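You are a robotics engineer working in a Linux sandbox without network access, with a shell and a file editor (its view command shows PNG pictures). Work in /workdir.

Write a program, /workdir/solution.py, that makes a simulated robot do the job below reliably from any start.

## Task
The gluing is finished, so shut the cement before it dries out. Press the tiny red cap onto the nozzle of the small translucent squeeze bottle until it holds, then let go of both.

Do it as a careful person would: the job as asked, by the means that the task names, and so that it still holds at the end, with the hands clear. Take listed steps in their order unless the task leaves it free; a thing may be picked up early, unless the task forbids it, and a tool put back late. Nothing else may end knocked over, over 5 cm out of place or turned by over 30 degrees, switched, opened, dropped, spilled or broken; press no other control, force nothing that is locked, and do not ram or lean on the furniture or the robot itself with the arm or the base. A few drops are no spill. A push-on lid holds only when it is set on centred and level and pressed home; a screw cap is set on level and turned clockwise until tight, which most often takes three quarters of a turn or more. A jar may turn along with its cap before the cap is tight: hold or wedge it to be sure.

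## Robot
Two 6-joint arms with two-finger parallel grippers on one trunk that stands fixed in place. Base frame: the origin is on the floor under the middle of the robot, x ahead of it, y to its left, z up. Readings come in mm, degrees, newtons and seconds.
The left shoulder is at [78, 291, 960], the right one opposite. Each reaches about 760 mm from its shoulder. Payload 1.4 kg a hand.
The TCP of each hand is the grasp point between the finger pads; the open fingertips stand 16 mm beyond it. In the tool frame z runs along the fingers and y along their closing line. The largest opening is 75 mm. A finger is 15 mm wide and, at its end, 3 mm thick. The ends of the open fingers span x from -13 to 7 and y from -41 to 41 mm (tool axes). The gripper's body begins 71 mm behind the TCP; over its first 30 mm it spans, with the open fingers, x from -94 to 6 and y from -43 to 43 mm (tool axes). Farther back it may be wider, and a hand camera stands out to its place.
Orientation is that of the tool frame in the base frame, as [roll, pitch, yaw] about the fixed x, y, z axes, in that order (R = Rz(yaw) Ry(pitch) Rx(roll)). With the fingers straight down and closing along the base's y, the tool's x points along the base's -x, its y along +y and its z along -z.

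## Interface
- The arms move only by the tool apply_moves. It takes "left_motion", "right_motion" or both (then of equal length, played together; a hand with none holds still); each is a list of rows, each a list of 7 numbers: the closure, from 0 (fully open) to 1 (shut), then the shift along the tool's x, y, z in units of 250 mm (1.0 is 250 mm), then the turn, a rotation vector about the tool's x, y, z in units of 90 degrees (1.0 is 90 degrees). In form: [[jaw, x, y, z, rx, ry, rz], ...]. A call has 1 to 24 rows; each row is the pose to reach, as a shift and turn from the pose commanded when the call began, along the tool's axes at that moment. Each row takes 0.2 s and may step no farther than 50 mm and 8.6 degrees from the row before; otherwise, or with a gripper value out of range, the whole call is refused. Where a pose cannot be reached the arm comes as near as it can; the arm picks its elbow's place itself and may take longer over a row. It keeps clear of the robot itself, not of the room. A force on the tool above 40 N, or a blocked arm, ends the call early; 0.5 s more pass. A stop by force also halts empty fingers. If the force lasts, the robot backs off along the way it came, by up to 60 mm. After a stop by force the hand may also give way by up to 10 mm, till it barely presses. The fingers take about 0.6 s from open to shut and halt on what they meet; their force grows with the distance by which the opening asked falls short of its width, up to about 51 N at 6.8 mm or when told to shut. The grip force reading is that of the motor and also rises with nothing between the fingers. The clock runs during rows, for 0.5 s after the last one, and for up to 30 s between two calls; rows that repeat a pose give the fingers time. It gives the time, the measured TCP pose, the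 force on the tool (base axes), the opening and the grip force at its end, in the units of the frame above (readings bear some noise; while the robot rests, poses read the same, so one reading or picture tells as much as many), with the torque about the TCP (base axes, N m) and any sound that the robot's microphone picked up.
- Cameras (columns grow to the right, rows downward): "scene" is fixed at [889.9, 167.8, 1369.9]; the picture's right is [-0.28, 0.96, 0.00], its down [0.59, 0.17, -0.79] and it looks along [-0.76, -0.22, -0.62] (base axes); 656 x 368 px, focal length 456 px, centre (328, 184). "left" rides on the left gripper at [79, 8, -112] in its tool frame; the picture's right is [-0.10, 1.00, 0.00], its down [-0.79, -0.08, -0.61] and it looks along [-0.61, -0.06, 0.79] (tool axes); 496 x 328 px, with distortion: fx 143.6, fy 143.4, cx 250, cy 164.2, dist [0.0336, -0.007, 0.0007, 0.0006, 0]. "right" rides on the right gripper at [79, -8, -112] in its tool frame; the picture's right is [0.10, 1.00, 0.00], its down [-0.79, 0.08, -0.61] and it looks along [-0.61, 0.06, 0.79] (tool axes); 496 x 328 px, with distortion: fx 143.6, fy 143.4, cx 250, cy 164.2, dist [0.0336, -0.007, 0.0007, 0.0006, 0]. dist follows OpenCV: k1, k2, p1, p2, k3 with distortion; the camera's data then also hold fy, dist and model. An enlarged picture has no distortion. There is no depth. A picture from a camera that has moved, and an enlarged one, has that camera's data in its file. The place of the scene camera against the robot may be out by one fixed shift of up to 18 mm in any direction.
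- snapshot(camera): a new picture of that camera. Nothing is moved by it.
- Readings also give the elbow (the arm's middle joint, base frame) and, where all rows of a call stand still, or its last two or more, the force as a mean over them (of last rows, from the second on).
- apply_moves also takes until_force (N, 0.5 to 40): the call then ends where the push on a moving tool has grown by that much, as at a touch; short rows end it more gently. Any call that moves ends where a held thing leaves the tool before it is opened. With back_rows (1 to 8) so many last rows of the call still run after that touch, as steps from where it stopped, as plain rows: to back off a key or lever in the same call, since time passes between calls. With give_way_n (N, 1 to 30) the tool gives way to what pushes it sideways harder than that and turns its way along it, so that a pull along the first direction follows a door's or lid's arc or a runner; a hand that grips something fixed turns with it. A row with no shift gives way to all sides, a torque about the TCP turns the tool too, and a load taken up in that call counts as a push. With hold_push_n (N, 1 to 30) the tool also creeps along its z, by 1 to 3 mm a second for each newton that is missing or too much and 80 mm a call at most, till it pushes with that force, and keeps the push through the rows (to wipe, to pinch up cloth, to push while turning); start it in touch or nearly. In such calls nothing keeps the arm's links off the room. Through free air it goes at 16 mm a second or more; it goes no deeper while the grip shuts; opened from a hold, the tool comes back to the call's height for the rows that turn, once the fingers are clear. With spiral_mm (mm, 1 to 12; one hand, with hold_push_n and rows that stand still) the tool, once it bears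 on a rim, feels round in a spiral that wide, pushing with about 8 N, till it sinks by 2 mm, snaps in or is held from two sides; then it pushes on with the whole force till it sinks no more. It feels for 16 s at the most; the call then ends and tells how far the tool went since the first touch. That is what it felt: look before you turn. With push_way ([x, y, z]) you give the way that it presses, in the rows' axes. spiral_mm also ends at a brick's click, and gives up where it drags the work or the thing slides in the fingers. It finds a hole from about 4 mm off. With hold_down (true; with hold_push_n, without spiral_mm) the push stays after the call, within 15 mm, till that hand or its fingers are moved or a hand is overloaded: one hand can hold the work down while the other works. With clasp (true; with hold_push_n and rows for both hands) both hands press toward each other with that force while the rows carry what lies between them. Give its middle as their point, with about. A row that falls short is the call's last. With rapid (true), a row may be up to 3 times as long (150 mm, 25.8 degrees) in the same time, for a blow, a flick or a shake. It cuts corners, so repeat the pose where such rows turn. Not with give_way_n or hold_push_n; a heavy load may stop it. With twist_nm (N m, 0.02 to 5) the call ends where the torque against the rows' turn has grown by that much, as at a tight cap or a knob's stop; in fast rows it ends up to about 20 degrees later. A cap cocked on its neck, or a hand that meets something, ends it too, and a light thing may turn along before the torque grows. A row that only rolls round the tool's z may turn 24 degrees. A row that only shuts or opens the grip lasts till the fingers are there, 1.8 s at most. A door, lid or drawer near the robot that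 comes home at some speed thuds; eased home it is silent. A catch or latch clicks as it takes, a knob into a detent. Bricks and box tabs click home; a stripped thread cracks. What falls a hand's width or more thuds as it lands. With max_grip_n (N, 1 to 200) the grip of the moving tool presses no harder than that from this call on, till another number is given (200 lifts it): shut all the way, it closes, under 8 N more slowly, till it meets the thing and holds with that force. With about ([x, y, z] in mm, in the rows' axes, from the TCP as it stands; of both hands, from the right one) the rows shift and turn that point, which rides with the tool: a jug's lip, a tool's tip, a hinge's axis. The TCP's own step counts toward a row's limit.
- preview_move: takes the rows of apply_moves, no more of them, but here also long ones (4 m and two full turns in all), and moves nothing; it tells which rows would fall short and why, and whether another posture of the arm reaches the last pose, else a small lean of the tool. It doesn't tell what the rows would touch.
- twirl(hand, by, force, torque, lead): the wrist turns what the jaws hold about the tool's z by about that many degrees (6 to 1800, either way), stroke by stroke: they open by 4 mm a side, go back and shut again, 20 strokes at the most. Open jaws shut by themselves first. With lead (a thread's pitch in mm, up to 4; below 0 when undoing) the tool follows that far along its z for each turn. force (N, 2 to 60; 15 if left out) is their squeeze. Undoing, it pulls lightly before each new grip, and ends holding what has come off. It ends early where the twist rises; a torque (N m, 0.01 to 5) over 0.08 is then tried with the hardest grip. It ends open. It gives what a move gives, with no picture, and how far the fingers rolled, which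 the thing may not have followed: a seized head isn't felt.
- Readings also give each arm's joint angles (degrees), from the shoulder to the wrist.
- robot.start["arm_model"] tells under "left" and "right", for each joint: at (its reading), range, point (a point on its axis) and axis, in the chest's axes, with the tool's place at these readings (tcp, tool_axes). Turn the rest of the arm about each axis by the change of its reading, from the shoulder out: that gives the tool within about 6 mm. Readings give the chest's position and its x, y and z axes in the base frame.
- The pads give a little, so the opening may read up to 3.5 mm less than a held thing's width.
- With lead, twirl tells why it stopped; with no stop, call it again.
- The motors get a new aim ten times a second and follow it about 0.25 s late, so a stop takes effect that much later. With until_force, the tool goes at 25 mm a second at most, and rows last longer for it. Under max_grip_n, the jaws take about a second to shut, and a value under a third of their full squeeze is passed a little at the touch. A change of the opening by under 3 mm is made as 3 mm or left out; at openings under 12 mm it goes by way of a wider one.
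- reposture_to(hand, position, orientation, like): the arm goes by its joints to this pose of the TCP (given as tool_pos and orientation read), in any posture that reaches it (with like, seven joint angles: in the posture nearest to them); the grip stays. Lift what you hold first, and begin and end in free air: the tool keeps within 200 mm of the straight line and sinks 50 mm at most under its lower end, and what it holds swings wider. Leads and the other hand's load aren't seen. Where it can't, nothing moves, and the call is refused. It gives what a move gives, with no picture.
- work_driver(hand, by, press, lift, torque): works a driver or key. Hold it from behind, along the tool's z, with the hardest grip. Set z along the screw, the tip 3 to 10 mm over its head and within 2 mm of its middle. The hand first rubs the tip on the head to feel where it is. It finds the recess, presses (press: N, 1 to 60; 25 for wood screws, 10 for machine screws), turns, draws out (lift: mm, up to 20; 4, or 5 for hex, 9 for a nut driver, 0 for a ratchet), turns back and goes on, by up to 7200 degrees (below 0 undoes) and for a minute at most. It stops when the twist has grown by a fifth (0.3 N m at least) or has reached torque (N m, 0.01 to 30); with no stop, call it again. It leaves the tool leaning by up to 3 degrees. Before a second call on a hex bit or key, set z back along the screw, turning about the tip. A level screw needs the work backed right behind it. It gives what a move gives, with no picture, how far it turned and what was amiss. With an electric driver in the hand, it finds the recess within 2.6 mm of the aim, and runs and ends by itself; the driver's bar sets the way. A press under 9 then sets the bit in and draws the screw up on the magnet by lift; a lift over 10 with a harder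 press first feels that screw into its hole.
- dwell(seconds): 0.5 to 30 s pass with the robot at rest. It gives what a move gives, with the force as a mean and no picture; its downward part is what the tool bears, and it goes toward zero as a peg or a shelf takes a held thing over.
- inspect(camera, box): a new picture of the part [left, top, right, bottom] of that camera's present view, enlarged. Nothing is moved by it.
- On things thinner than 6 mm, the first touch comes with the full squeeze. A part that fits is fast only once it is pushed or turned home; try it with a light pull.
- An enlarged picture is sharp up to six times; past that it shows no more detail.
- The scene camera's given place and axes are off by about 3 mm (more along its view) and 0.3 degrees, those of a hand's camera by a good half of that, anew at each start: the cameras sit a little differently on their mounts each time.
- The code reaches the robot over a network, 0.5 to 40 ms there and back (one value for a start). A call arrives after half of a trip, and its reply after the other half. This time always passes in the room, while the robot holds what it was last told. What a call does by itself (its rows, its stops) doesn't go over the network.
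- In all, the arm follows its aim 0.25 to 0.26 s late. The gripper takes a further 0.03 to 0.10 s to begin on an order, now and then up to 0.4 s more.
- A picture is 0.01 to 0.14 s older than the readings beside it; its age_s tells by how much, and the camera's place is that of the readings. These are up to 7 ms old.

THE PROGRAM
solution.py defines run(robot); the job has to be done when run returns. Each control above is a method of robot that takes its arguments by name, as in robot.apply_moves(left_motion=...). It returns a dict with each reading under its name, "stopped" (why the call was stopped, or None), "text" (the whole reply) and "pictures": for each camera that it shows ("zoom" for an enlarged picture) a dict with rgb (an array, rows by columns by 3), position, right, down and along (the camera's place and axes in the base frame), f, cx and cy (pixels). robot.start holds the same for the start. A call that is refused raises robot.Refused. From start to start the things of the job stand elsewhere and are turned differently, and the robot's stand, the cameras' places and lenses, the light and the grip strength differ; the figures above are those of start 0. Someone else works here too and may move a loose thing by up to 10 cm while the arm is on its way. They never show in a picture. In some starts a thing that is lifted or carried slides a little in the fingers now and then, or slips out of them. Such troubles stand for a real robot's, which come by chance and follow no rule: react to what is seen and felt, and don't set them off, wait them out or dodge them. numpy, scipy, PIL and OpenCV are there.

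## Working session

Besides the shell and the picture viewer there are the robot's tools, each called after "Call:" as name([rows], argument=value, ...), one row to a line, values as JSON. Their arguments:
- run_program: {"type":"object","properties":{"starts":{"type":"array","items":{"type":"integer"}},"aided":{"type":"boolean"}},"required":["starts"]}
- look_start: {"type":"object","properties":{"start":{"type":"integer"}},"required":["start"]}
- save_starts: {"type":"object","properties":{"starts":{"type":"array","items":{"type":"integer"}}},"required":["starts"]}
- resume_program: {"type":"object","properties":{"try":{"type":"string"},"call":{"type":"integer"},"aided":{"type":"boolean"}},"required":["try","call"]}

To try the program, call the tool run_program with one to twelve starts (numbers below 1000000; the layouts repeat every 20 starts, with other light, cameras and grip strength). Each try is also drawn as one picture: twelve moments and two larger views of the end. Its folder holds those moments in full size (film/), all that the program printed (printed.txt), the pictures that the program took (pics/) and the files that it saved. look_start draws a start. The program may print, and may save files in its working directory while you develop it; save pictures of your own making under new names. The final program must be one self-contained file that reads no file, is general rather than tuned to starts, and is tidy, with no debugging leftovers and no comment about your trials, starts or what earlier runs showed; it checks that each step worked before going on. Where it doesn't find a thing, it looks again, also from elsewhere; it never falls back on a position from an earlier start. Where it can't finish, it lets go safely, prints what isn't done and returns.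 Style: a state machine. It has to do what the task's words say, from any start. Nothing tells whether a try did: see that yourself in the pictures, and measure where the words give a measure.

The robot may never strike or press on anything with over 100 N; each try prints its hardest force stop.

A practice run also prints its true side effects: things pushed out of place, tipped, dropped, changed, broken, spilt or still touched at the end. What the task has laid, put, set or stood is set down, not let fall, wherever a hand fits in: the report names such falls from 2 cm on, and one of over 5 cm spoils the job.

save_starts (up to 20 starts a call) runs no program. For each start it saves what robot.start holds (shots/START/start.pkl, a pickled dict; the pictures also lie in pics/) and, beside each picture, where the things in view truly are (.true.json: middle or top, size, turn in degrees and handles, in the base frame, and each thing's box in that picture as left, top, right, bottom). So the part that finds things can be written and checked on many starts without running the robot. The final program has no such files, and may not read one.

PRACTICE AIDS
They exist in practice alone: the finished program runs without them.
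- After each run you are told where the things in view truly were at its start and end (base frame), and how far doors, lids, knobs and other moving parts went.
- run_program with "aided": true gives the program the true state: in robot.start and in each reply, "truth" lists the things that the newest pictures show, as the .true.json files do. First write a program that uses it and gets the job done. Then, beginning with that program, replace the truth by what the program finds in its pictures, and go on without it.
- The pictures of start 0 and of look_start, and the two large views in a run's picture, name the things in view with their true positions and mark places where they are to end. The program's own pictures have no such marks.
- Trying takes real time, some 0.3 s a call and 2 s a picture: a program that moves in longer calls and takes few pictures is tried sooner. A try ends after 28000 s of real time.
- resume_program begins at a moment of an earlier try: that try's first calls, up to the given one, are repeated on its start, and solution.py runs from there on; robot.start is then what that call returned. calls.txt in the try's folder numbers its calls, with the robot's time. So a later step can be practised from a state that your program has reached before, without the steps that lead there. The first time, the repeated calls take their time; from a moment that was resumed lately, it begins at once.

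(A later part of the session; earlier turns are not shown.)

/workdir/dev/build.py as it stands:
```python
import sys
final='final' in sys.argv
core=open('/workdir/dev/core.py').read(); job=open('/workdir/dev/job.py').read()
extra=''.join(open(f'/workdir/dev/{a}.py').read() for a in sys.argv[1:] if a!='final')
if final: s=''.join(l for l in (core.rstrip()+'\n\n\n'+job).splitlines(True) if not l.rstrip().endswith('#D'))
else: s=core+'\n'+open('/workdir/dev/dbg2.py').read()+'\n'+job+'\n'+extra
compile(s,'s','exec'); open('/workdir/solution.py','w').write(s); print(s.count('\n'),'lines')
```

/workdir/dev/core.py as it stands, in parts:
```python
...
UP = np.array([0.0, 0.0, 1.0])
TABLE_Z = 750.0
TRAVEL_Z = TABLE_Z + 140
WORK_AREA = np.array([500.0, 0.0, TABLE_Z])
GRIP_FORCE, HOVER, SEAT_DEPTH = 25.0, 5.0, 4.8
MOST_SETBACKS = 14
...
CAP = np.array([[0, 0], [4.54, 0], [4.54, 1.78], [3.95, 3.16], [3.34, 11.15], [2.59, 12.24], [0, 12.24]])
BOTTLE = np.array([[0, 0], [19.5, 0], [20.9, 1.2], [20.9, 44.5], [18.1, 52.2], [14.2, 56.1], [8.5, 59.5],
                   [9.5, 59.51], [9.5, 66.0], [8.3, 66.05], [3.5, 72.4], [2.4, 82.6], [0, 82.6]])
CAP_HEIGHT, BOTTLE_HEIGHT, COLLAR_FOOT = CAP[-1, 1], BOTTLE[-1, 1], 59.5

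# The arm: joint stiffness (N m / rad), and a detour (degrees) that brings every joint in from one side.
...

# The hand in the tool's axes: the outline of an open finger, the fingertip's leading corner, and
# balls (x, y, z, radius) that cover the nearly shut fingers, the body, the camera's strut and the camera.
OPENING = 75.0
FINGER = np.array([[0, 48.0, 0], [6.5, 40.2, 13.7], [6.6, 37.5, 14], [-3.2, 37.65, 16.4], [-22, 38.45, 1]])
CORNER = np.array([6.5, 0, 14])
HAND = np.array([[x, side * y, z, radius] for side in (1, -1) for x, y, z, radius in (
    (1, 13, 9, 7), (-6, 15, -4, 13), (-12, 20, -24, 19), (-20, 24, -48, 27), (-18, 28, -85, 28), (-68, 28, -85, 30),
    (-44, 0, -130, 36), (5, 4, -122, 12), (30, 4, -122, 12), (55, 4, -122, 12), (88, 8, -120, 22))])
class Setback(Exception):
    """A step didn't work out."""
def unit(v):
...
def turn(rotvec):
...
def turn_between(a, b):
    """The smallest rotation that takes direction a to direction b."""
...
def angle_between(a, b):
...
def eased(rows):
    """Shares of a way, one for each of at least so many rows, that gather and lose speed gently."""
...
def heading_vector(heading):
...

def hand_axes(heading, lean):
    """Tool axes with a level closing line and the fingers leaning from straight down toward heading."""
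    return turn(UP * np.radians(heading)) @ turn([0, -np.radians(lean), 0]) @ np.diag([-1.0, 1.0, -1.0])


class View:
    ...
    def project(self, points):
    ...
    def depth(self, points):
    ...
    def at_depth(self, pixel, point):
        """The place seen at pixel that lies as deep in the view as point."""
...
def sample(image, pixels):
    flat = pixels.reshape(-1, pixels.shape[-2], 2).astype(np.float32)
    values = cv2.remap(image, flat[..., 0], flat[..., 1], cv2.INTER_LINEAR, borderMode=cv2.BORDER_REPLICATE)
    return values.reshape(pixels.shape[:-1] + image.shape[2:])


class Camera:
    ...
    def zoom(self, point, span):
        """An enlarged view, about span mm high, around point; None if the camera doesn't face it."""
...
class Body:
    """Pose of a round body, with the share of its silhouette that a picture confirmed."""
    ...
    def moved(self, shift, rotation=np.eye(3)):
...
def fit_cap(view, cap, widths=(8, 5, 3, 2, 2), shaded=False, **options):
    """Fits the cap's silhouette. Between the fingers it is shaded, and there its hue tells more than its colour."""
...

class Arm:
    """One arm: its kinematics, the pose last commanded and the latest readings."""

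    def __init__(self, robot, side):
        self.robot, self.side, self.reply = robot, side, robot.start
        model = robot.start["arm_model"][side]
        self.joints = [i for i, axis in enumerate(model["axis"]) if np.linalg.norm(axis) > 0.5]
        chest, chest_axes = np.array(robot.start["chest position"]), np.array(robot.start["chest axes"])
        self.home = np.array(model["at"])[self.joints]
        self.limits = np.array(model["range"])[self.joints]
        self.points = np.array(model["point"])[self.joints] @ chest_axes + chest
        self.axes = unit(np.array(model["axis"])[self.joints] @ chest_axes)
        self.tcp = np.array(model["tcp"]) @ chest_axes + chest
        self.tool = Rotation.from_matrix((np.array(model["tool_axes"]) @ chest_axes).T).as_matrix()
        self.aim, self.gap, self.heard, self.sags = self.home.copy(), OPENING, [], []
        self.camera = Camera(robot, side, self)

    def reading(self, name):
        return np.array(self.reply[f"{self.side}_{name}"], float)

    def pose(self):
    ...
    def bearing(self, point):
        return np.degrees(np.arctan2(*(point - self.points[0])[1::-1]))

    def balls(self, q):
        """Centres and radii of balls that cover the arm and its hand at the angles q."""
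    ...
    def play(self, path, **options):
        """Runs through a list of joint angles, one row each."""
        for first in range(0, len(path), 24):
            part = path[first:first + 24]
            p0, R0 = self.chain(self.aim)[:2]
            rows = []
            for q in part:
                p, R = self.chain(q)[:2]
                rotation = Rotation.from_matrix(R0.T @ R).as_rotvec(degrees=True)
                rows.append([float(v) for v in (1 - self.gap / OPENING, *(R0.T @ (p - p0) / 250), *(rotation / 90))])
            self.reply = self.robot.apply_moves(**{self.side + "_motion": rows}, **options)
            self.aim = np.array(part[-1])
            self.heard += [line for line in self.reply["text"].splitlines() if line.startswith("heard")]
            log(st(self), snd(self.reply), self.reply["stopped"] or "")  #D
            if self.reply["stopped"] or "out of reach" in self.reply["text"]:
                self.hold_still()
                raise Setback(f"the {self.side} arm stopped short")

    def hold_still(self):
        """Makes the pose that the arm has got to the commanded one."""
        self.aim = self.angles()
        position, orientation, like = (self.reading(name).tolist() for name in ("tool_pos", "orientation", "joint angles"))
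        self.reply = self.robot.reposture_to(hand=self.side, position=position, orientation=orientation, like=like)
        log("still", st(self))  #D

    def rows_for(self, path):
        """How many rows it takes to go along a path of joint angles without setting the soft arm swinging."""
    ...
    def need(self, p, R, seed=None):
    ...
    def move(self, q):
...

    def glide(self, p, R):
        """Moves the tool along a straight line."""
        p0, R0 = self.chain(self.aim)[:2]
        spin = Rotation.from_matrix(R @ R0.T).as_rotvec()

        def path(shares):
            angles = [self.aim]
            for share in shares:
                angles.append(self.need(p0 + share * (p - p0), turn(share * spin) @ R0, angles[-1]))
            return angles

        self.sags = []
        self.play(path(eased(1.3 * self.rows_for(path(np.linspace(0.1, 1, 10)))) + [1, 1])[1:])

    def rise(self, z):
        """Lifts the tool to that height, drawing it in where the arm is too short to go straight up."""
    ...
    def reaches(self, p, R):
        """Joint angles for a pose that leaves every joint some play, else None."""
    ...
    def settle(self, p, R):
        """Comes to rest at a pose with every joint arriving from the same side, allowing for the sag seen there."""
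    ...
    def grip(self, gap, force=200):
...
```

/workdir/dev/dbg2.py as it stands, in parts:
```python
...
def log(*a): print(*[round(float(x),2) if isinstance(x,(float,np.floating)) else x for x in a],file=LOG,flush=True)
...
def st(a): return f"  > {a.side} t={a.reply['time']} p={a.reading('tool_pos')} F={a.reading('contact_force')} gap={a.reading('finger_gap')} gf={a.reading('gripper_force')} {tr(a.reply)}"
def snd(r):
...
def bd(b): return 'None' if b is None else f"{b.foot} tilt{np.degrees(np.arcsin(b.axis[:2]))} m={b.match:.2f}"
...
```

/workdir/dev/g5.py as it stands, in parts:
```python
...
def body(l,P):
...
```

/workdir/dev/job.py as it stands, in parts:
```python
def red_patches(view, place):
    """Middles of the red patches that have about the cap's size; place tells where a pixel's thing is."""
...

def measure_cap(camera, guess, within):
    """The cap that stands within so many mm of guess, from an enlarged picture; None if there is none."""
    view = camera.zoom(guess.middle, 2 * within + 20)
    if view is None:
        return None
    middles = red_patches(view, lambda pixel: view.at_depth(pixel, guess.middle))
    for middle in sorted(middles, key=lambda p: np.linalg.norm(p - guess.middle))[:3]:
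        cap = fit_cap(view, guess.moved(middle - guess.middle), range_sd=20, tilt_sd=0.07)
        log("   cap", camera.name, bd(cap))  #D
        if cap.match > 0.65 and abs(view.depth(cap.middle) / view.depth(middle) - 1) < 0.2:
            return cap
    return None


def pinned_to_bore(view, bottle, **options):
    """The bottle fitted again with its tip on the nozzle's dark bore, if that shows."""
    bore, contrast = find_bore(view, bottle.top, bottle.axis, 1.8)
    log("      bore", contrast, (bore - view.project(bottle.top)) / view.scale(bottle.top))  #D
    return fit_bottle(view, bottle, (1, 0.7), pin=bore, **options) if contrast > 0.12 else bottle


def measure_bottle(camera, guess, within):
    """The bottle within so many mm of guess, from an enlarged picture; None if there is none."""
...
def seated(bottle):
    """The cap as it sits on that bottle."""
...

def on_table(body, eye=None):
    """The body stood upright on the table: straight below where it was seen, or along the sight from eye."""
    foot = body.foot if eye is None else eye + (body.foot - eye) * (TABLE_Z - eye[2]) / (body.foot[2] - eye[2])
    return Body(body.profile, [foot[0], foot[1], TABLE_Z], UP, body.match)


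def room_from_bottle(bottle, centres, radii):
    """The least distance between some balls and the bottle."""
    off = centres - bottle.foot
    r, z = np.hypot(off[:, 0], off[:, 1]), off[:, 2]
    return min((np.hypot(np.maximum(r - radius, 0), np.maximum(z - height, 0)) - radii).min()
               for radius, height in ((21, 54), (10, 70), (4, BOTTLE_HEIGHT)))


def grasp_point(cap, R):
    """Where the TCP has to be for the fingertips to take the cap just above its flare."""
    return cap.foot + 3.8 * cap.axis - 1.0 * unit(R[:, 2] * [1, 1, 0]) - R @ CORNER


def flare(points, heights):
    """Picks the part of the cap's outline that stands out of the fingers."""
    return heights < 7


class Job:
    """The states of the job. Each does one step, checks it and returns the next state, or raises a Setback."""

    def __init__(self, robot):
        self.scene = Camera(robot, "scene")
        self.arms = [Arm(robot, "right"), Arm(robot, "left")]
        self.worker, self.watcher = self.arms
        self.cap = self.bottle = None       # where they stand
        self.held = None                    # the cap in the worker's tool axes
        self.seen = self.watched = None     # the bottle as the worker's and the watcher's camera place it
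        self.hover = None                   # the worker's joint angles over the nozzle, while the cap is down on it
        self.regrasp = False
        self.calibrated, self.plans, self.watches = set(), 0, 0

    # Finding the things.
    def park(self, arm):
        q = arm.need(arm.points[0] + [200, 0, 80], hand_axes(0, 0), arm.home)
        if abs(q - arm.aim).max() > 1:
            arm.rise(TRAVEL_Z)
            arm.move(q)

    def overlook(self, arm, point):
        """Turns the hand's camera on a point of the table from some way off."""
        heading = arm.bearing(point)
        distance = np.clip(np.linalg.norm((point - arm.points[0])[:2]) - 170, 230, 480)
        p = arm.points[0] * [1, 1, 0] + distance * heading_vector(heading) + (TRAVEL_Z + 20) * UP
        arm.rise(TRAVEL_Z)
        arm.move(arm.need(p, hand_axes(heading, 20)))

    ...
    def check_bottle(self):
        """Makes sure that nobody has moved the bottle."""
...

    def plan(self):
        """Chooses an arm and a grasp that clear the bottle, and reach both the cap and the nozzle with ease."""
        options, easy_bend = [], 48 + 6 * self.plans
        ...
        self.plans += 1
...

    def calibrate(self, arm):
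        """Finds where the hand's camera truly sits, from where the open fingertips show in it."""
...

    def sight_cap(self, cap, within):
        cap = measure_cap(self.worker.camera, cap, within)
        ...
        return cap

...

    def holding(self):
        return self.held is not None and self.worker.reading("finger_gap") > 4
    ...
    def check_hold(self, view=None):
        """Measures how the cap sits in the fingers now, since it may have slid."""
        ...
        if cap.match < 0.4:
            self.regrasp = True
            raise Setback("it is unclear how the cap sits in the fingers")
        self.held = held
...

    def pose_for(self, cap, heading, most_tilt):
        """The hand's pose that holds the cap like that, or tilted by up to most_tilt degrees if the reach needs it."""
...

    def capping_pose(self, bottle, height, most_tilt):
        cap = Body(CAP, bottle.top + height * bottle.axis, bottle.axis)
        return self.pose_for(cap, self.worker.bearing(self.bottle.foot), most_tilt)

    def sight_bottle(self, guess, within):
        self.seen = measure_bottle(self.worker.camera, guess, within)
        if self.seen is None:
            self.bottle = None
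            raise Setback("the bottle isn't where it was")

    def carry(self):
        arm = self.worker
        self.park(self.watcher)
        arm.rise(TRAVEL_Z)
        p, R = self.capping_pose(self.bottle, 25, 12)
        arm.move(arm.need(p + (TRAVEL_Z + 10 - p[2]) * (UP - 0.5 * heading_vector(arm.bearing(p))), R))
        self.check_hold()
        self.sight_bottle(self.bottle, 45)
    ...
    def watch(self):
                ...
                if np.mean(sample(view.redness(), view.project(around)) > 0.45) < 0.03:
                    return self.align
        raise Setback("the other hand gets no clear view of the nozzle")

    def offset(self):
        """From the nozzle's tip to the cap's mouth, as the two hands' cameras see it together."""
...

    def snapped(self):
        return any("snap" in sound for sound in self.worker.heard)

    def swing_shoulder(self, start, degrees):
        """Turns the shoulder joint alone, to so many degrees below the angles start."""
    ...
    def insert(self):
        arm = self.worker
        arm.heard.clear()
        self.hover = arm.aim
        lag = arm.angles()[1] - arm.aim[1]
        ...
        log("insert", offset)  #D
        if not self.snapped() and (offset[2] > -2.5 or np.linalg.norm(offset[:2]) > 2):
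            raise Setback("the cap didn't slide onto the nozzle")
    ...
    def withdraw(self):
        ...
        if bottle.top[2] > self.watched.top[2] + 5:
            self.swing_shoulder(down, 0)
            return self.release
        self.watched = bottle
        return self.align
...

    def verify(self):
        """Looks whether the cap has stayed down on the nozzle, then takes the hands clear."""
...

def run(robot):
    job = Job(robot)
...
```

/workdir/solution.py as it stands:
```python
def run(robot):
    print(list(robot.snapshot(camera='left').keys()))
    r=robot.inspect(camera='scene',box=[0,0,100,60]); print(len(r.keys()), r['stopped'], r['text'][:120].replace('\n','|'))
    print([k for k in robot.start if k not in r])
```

```bash
cd /workdir; python3 - <<'E'
c=open('dev/core.py').read()
def rep(a,b,n=1):
    global c
    assert c.count(a)>=1,a
    c=c.replace(a,b)
rep('''CAP_HEIGHT, BOTTLE_HEIGHT, COLLAR_FOOT = CAP[-1, 1], BOTTLE[-1, 1], 59.5
''','''BOTTLE_HEIGHT = BOTTLE[-1, 1]
LYING_SLOPE, LYING_HEIGHT = 0.128, 4.7  # how a cap on its side slopes, and how high its mouth is then
''')
rep('''CORNER = np.array([6.5, 0, 14])
''','''CORNER, FAR_CORNER = np.array([6.5, 0, 14]), np.array([-3.2, 0, 16.4])
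''')
rep("the outline of an open finger, the fingertip's leading corner, and","the outline of an open finger, the fingertip's two corners, and")
rep('''def hand_axes(''','''def heading_of(v):
    return np.degrees(np.arctan2(v[1], v[0]))


def hand_axes(''')
rep("return np.degrees(np.arctan2(*(point - self.points[0])[1::-1]))","return heading_of(point - self.points[0])")
rep('''    flat = pixels.reshape(-1, pixels.shape[-2], 2).astype(np.float32)
    values = cv2.remap(image, flat[..., 0], flat[..., 1], cv2.INTER_LINEAR, borderMode=cv2.BORDER_REPLICATE)
    return values.reshape(pixels.shape[:-1] + image.shape[2:])
''','''    """The image's values at any array of pixels."""
    count = pixels.size // 2
    grid = np.resize(pixels.astype(np.float32), (count // 1024 + 1, 1024, 2))
    values = cv2.remap(image, grid, None, cv2.INTER_LINEAR, borderMode=cv2.BORDER_REPLICATE)
    return values.reshape(-1, *image.shape[2:])[:count].reshape(pixels.shape[:-1] + image.shape[2:])
''')
rep('''class Arm:
    """One arm: its kinematics, the pose last commanded and the latest readings."""

    def __init__(self, robot, side):
        self.robot, self.side, self.reply = robot, side, robot.start
''','''class Senses:
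    """The latest readings of both arms, and whether a snap has been heard."""

    def __init__(self, start):
        self.readings, self.snap = start, False

    def note(self, reply):
        self.readings = reply
        self.snap |= any(line.startswith("heard") and "snap" in line for line in reply["text"].splitlines())
        return reply


class Arm:
    """One arm, with its kinematics and the pose last commanded."""

    def __init__(self, robot, senses, side):
        self.robot, self.senses, self.side = robot, senses, side
''')
rep("self.aim, self.gap, self.heard, self.sags = self.home.copy(), OPENING, [], []","self.aim, self.gap, self.sags = self.home.copy(), OPENING, []")
rep('np.array(self.reply[f"{self.side}_{name}"], float)','np.array(self.senses.readings[f"{self.side}_{name}"], float)')
rep('''            self.reply = self.robot.apply_moves(**{self.side + "_motion": rows}, **options)
            self.aim = np.array(part[-1])
            self.heard += [line for line in self.reply["text"].splitlines() if line.startswith("heard")]
            log(st(self), snd(self.reply), self.reply["stopped"] or "")  #D
            if self.reply["stopped"] or "out of reach" in self.reply["text"]:
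''','''            reply = self.senses.note(self.robot.apply_moves(**{self.side + "_motion": rows}, **options))
            self.aim = np.array(part[-1])
            log(st(self), snd(reply), [l for l in reply["text"].splitlines() if "out of reach" in l] or "")  #D
            if reply["stopped"] or "out of reach" in reply["text"]:
''')
rep("self.reply = self.robot.reposture_to(hand=self.side, position=position, orientation=orientation, like=like)","self.senses.note(self.robot.reposture_to(hand=self.side, position=position, orientation=orientation, like=like))")
rep('''    def glide(self, p, R):''','''    def glide(self, p, R, least_rows=0):''')
rep("self.play(path(eased(1.3 * self.rows_for(path(np.linspace(0.1, 1, 10)))) + [1, 1])[1:])","rows = max(1.3 * self.rows_for(path(np.linspace(0.1, 1, 10))), least_rows)\n        self.play(path(eased(rows) + [1, 1])[1:])")
open('dev/core.py','w').write(c)
d=open('dev/dbg2.py').read().replace("a.reply","a.senses.readings"); open('dev/dbg2.py','w').write(d)

c=open('dev/job.py').read()
a=c.index('def measure_cap('); b=c.index('def pinned_to_bore(')
c=c[:a]+'''def lying(cap):
    return cap.axis[2] < 0.5


def lying_axis(heading):
    """The axis of a cap on its side whose mouth points that way."""
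    return -unit(heading_vector(heading) + LYING_SLOPE * UP)


def fit_resting_cap(view, middle, axis):
    """The cap fitted from that pose. Its match is marked down as far as it couldn't rest the way it came out."""
    cap = fit_cap(view, Body(CAP, middle - axis * CAP[-1, 1] / 2, axis), range_sd=20, tilt_sd=0.07)
    cap.match -= max(abs(angle_between(cap.axis, UP) - angle_between(axis, UP)) - 9, 0) / 40
    return cap


def measure_cap(camera, guess, within):
    """The cap within so many mm of guess, standing or lying, from an enlarged picture; None if there is none."""
    view = camera.zoom(guess.middle, 2 * within + 20)
    if view is None:
        return None
    middles = red_patches(view, lambda pixel: view.at_depth(pixel, guess.middle))
    for middle in sorted(middles, key=lambda p: np.linalg.norm(p - guess.middle))[:3]:
        cap = fit_resting_cap(view, middle, guess.axis)
        if cap.match < 0.85:
            others = [fit_resting_cap(view, middle, axis) for axis in (UP, *map(lying_axis, range(0, 360, 30)))]
            cap = max(cap, *others, key=lambda fit: fit.match)
        log("   cap", camera.name, bd(cap))  #D
        if cap.match > 0.65 and abs(view.depth(cap.middle) / view.depth(middle) - 1) < 0.2:
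            return cap
    return None


'''+c[b:]
a=c.index('def on_table('); b=c.index('def room_from_bottle(')
c=c[:a]+'''def on_table(body, eye=None):
    """The body at rest on the table: straight below where it was seen, or along the sight from eye."""
    z, axis = (TABLE_Z + LYING_HEIGHT, lying_axis(heading_of(-body.axis))) if lying(body) else (TABLE_Z, UP)
    foot = body.foot if eye is None else eye + (body.foot - eye) * (z - eye[2]) / (body.foot[2] - eye[2])
    return Body(body.profile, [foot[0], foot[1], z], axis, body.match)


'''+c[b:]
a=c.index('def grasp_point('); b=c.index('def flare(')
c=c[:a]+'''def grasp_point(cap, R):
    """The TCP's place for taking a standing cap just above its flare, or a lying one with its mouth left free."""
    if not lying(cap):
        return cap.foot + 3.8 * cap.axis - unit(R[:, 2] * [1, 1, 0]) - R @ CORNER
    lower, upper = sorted((R @ CORNER, R @ FAR_CORNER), key=lambda corner: corner[2])
    return cap.foot + (6.5 - 1.5 * np.sign((upper - lower) @ cap.axis)) * cap.axis - 2.9 * UP - lower


def overhead(arm, p):
    """The place at travelling height from which the tool comes down to p."""
    return p + (TRAVEL_Z - p[2]) * (UP - 0.3 * heading_vector(arm.bearing(p)))


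'''+c[b:]
rep('''        self.arms = [Arm(robot, "right"), Arm(robot, "left")]
''','''        self.senses = Senses(robot.start)
        self.arms = [Arm(robot, self.senses, side) for side in ("right", "left")]
''')
rep('''        self.cap = self.bottle = None       # where they stand
''','''        self.cap = self.bottle = None       # where they rest
        self.heading = self.lean = None     # how the worker takes the cap
''')
rep('''        self.regrasp = False
        self.calibrated, self.plans, self.watches = set(), 0, 0
''','''        self.patience = 0                   # how many more setbacks the present hold is worth
        self.calibrated, self.grasps_tried, self.watches = set(), [], 0
''')
a=c.index('    def plan(self):'); b=c.index('    def calibrate(')
c=c[:a]+'''    def room_at(self, arm, p, R):
        """How clear of the bottle the hand keeps on its way down to that pose; None if it is out of reach."""
        top = overhead(arm, p)
        way = np.vstack([p, np.linspace(p + 40 * UP, top, 4)])
        room = min(room_from_bottle(self.bottle, at + HAND[:, :3] @ R.T, HAND[:, 3]) for at in way)
        if room > -3 and all(arm.reaches(at, R) is not None for at in (p + 30 * UP, p, top)):
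            return room
        return None

    def grasps(self, arm):
        """Headings and leans with which that hand might take the cap, and what each costs."""
        if lying(self.cap):
            # Only the two outermost leans leave the hand enough turn to stand the cap up.
            for reverse, best in ((0, 46), (180, -30)):
                for lean in (-30, -16, 0, 20, 34, 46):
                    yield heading_of(-self.cap.axis) + reverse, lean, 0 if lean == best else 20 + abs(lean - 25) / 10
            return
        for lean in (22, 28, 34, 38, 42, 46, 49, 52):
            over_nozzle = arm.reaches(self.bottle.top + 35 * UP, hand_axes(arm.bearing(self.bottle.foot), lean))
            for swing in range(-70, 71, 10) if over_nozzle is not None else ():
                yield arm.bearing(self.cap.foot) + swing, lean, abs(lean - 35) / 5 + abs(swing) / 12 + strain(over_nozzle)

    def plan(self):
        """Chooses an arm and a grasp that clear the bottle, see the cap, and reach it and the nozzle with ease."""
        options, on_nozzle = [], self.cap.foot[2] > self.bottle.middle[2]
        for index, arm in enumerate(self.arms):
            for heading, lean, cost in self.grasps(arm):
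                R = hand_axes(heading, lean)
                p = grasp_point(self.cap, R)
                room = self.room_at(arm, p, R)
                sight = np.linspace(p + R @ arm.camera.position, self.cap.middle, 30)
                clear = np.inf if on_nozzle else 2.5 * room_from_bottle(self.bottle, sight, 3)
                if room is not None and clear > -3:
                    cost += 2 * index + strain(arm.reaches(p + 30 * UP, R)) + max(22 - min(room, clear), 0) ** 2 / 30
                    options.append((cost + 8 * self.grasps_tried.count((index, lean)), index, heading, lean))
        if not options or len(self.grasps_tried) > MOST_SETBACKS:
            print("No grasp is left that would bring the cap to the nozzle.")
            return self.give_up
        log("plan", np.array(min(options)))  #D
        _, index, self.heading, self.lean = min(options)
        self.grasps_tried.append((index, self.lean))
        self.worker, self.watcher = self.arms[index], self.arms[1 - index]
        return self.approach

'''+c[b:]
rep('''def flare(''','''def strain(q):
    """A cost for joint angles that stretch the arm out."""
    return max(48 - q[2], 0) / 4


def flare(''')
a=c.index('    def sight_cap('); b=c.index('    def holding(')
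c=c[:a]+'''    def sight_cap(self, guess, within):
        """The cap as the worker's camera places it, provided that it is still as the plan had it."""
        planned, cap = self.cap, measure_cap(self.worker.camera, guess, within)
        if cap is None:
            self.cap = None
            raise Setback("the cap isn't where it was")
        if angle_between(cap.axis, planned.axis) > 22 or np.linalg.norm((cap.foot - planned.foot)[:2]) > 40:
            self.cap = on_table(cap)
            raise Setback("the cap rests otherwise than it seemed")
        return cap

    def approach(self):
        arm = self.worker
        self.watcher.gap, arm.gap = 0, OPENING
        self.park(self.watcher)
        self.overlook(arm, self.cap.foot)
        if arm.side not in self.calibrated:
            self.calibrate(arm)
        arm.gap = 22
        R = hand_axes(self.heading, self.lean)
        self.travel(arm, overhead(arm, grasp_point(self.cap, R)), R)
        self.cap = self.cap.moved(self.sight_cap(self.cap, 35).middle - self.cap.middle)
        self.check_bottle()
        return self.grasp

    def grasp(self):
        arm, R = self.worker, hand_axes(self.heading, self.lean)
        arm.glide(grasp_point(self.cap, R) + 40 * UP, R)
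        cap = self.sight_cap(self.cap, 20)
        R = turn_between(R[:, 1], unit(R[:, 1] - cap.axis * (cap.axis @ R[:, 1]))) @ R
        for attempt in range(9):
            arm.settle(grasp_point(cap, R) + (0 if attempt else 14) * UP, R)
            cap = self.sight_cap(cap, 12)
            p, R_now = arm.pose()
            error = (grasp_point(cap, R_now) - p) @ np.c_[heading_vector(self.heading), R_now[:, 1], UP]
            log("grasp", error, arm.sags[-1])  #D
            if (abs(error) < np.array([1.8, 1.3, 0.9]) * (1 + 0.1 * attempt)).all():
                break
        else:
            raise Setback("the fingers don't come to rest round the cap")
        self.cap, self.held = None, cap.moved(-R_now.T @ p, R_now.T)
        self.patience = 0 if lying(cap) else 3
        arm.grip(0, GRIP_FORCE)
        arm.rise(p[2] + 25)
        if lying(cap):
            return self.put_down
        self.check_hold()
        return self.carry

'''+c[b:]
rep('''            self.regrasp = True
            raise Setback("it is unclear''','''            self.patience -= 1
            raise Setback("it is unclear''')
a=c.index('    def pose_for('); b=c.index('    def sight_bottle(')
c=c[:a]+'''    def capping_pose(self, bottle, height, most_tilt):
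        """The hand's pose that holds the cap so high over the nozzle, tilted no more than the reach needs."""
        mouth = bottle.top + height * bottle.axis
        R = hand_axes(self.worker.bearing(self.bottle.foot), self.lean)
        R = turn_between(R @ self.held.axis, bottle.axis) @ R
        for tilt in range(most_tilt + 1):
            leaning = turn(-R[:, 1] * np.radians(tilt)) @ R
            if self.worker.reaches(mouth - leaning @ self.held.foot, leaning) is not None:
                log("pose tilt", tilt, "lean", np.degrees(np.arccos(-leaning[2, 2])))  #D
                return mouth - leaning @ self.held.foot, leaning
        self.patience = 0
        raise Setback("the cap sits too crooked in the fingers to reach the nozzle")

'''+c[b:]
rep('''        arm.rise(TRAVEL_Z)
        p, R = self.capping_pose(self.bottle, 25, 12)
        arm.move(arm.need(p + (TRAVEL_Z + 10 - p[2]) * (UP - 0.5 * heading_vector(arm.bearing(p))), R))
''','''        p, R = self.capping_pose(self.bottle, 25, 12)
        self.travel(arm, p + (TRAVEL_Z + 10 - p[2]) * (UP - 0.5 * heading_vector(arm.bearing(p))), R)
''')
rep('''        arm.rise(TRAVEL_Z)
        arm.move(arm.need(p, hand_axes(heading, 20)))
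''','''        self.travel(arm, p, hand_axes(heading, 20))
''')
rep('''    def overlook(''','''    def travel(self, arm, p, R):
        """Goes up and over to a high pose, by way of the parking place if the hand would dip near the bottle."""
        arm.rise(TRAVEL_Z)
        q = arm.reaches(p, R)
        q = arm.need(p, R) if q is None else q
        if self.bottle and min(room_from_bottle(self.bottle, *arm.balls(at)) for at in np.linspace(arm.aim, q, 12)) < 15:
            log("VIA PARK")  #D
            self.park(arm)
        arm.move(q)

    def overlook(''')
rep('''                    return self.align
        raise Setback("the other hand''','''                    return self.align
            else:
                self.sight_bottle(self.seen, 15)
        raise Setback("the other hand''')
rep('''    def snapped(self):
        return any("snap" in sound for sound in self.worker.heard)

''','')
rep("        arm.heard.clear()\n","")
rep("self.snapped()","self.senses.snap")
rep('''            self.swing_shoulder(down, 0)
            return self.release
''','''            self.senses.snap = True
            self.swing_shoulder(down, 0)
            return self.release
''')
a=c.index('    def verify(self):'); b=c.index('def run(robot):')
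c=c[:a]+'''    def cap_on_nozzle(self):
        """Whether either hand's camera shows the cap down on the nozzle."""
        for arm, guess in ((self.watcher, self.watched), (self.worker, self.seen)):
            bottle = guess and measure_bottle(arm.camera, guess, 20)
            cap = bottle and measure_cap(arm.camera, seated(bottle), 10)
            if cap and not lying(cap):
                view, home = arm.camera.last, seated(bottle).foot
                log("verify", np.linalg.norm(view.at_depth(view.project(cap.foot), home) - home))  #D
                if np.linalg.norm(view.at_depth(view.project(cap.foot), home) - home) < 3.5:
                    return True
        return False

    def verify(self):
        """The job is done if the cap has snapped home and has stayed there with the fingers open."""
        on_nozzle, snap = self.cap_on_nozzle(), self.senses.snap
        self.seen = self.watched = None
        self.senses.snap = False
        if not on_nozzle:
            raise Setback("the cap doesn't show on the nozzle")
        if not snap:
            self.cap = seated(self.bottle)
            raise Setback("the cap sits loose on the nozzle")
        print("The cap is on the bottle.")
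        return self.retire

    def retire(self):
        self.worker.grip(40)
        self.park(self.watcher)
        self.park(self.worker)
        return None

    # Getting over a setback.

    def recover(self):
        """Goes on from wherever things are now."""
        if self.senses.snap or (self.seen and self.bottle and not self.holding()):
            return self.release
        if not self.holding():
            self.worker.grip(max(self.worker.gap, 22))
            self.bottle = self.held = self.hover = self.seen = self.watched = None
            return self.survey
        if self.hover is not None:
            return self.withdraw
        if self.bottle is None:
            return self.survey
        self.patience -= 1
        return self.carry if self.patience > 0 else self.put_down

    def landings(self):
        """Hand poses that set the held cap on the table, with their costs.

        It lands mouth down if the hand can turn that far; else it is laid so that a better grasp can follow."""
        upright = np.degrees(np.arctan2(-self.held.axis[0], -self.held.axis[2]))
        lean = np.clip(upright, -32, 48)
        stands = abs(lean - upright) < 28
        for ahead, aside, swing in itertools.product((0, -50, -100), (0, -50, -100), range(-120, 121, 15)):
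            spot = WORK_AREA + [ahead, aside, 0 if stands else LYING_HEIGHT]
            R = hand_axes(self.worker.bearing(spot) + swing, lean if stands else self.lean)
            crowding = max(130 - np.linalg.norm(spot - self.bottle.foot), 0) ** 2 / 600
            cost = abs(swing) / 30 if stands else abs(heading_of(R @ -self.held.axis)) / 10
            yield cost + crowding, spot - R @ self.held.foot, R

    def put_down(self):
        """Sets the cap on the table, to take it afresh."""
        arm = self.worker
        if not self.holding():
            raise Setback("the cap isn't in the fingers")
        for _, p, R in sorted(self.landings(), key=lambda landing: landing[0]):
            if (self.room_at(arm, p, R) or 0) > 20 and arm.reaches(p - 14 * UP, R) is not None:
                break
        else:
            raise Setback("there is no room to set the cap down")
        log("landing", p, heading_of(-R[:, 0]), "tilt", angle_between(R @ self.held.axis, UP))  #D
        self.seen = self.watched = None
        self.park(self.watcher)
        self.travel(arm, overhead(arm, p), R)
        arm.glide(p + 25 * UP, R)
        arm.glide(p - 14 * UP, R, least_rows=16)
        arm.hold_still()
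        arm.grip(40)
        self.held = None
        return self.survey

    def give_up(self):
        if self.holding() and self.hover is None and self.bottle:
            self.put_down()
        print("Not done: the cap isn't pressed onto the bottle.")
        return self.retire


'''+c[b:]
open('dev/job.py','w').write(c)
E
python3 dev/build.py; sed -n '/^def run/,$p' dev/job.py
```

```text
1209 lines
def run(robot):
    job = Job(robot)
    state, setbacks = job.survey, 0
    while state:
        log("STATE", state.__name__)  #D
        try:
            state = state()
        except (Setback, robot.Refused) as setback:
            log("SETBACK", setback)  #D
            print(f"Setback in {state.__name__}: {setback}.")
            setbacks += 1
            if setbacks > MOST_SETBACKS + 2:
                print("Not done: the cap isn't pressed onto the bottle, and the arms can't be brought clear.")
                return
            state = job.recover if setbacks <= MOST_SETBACKS else job.give_up
```

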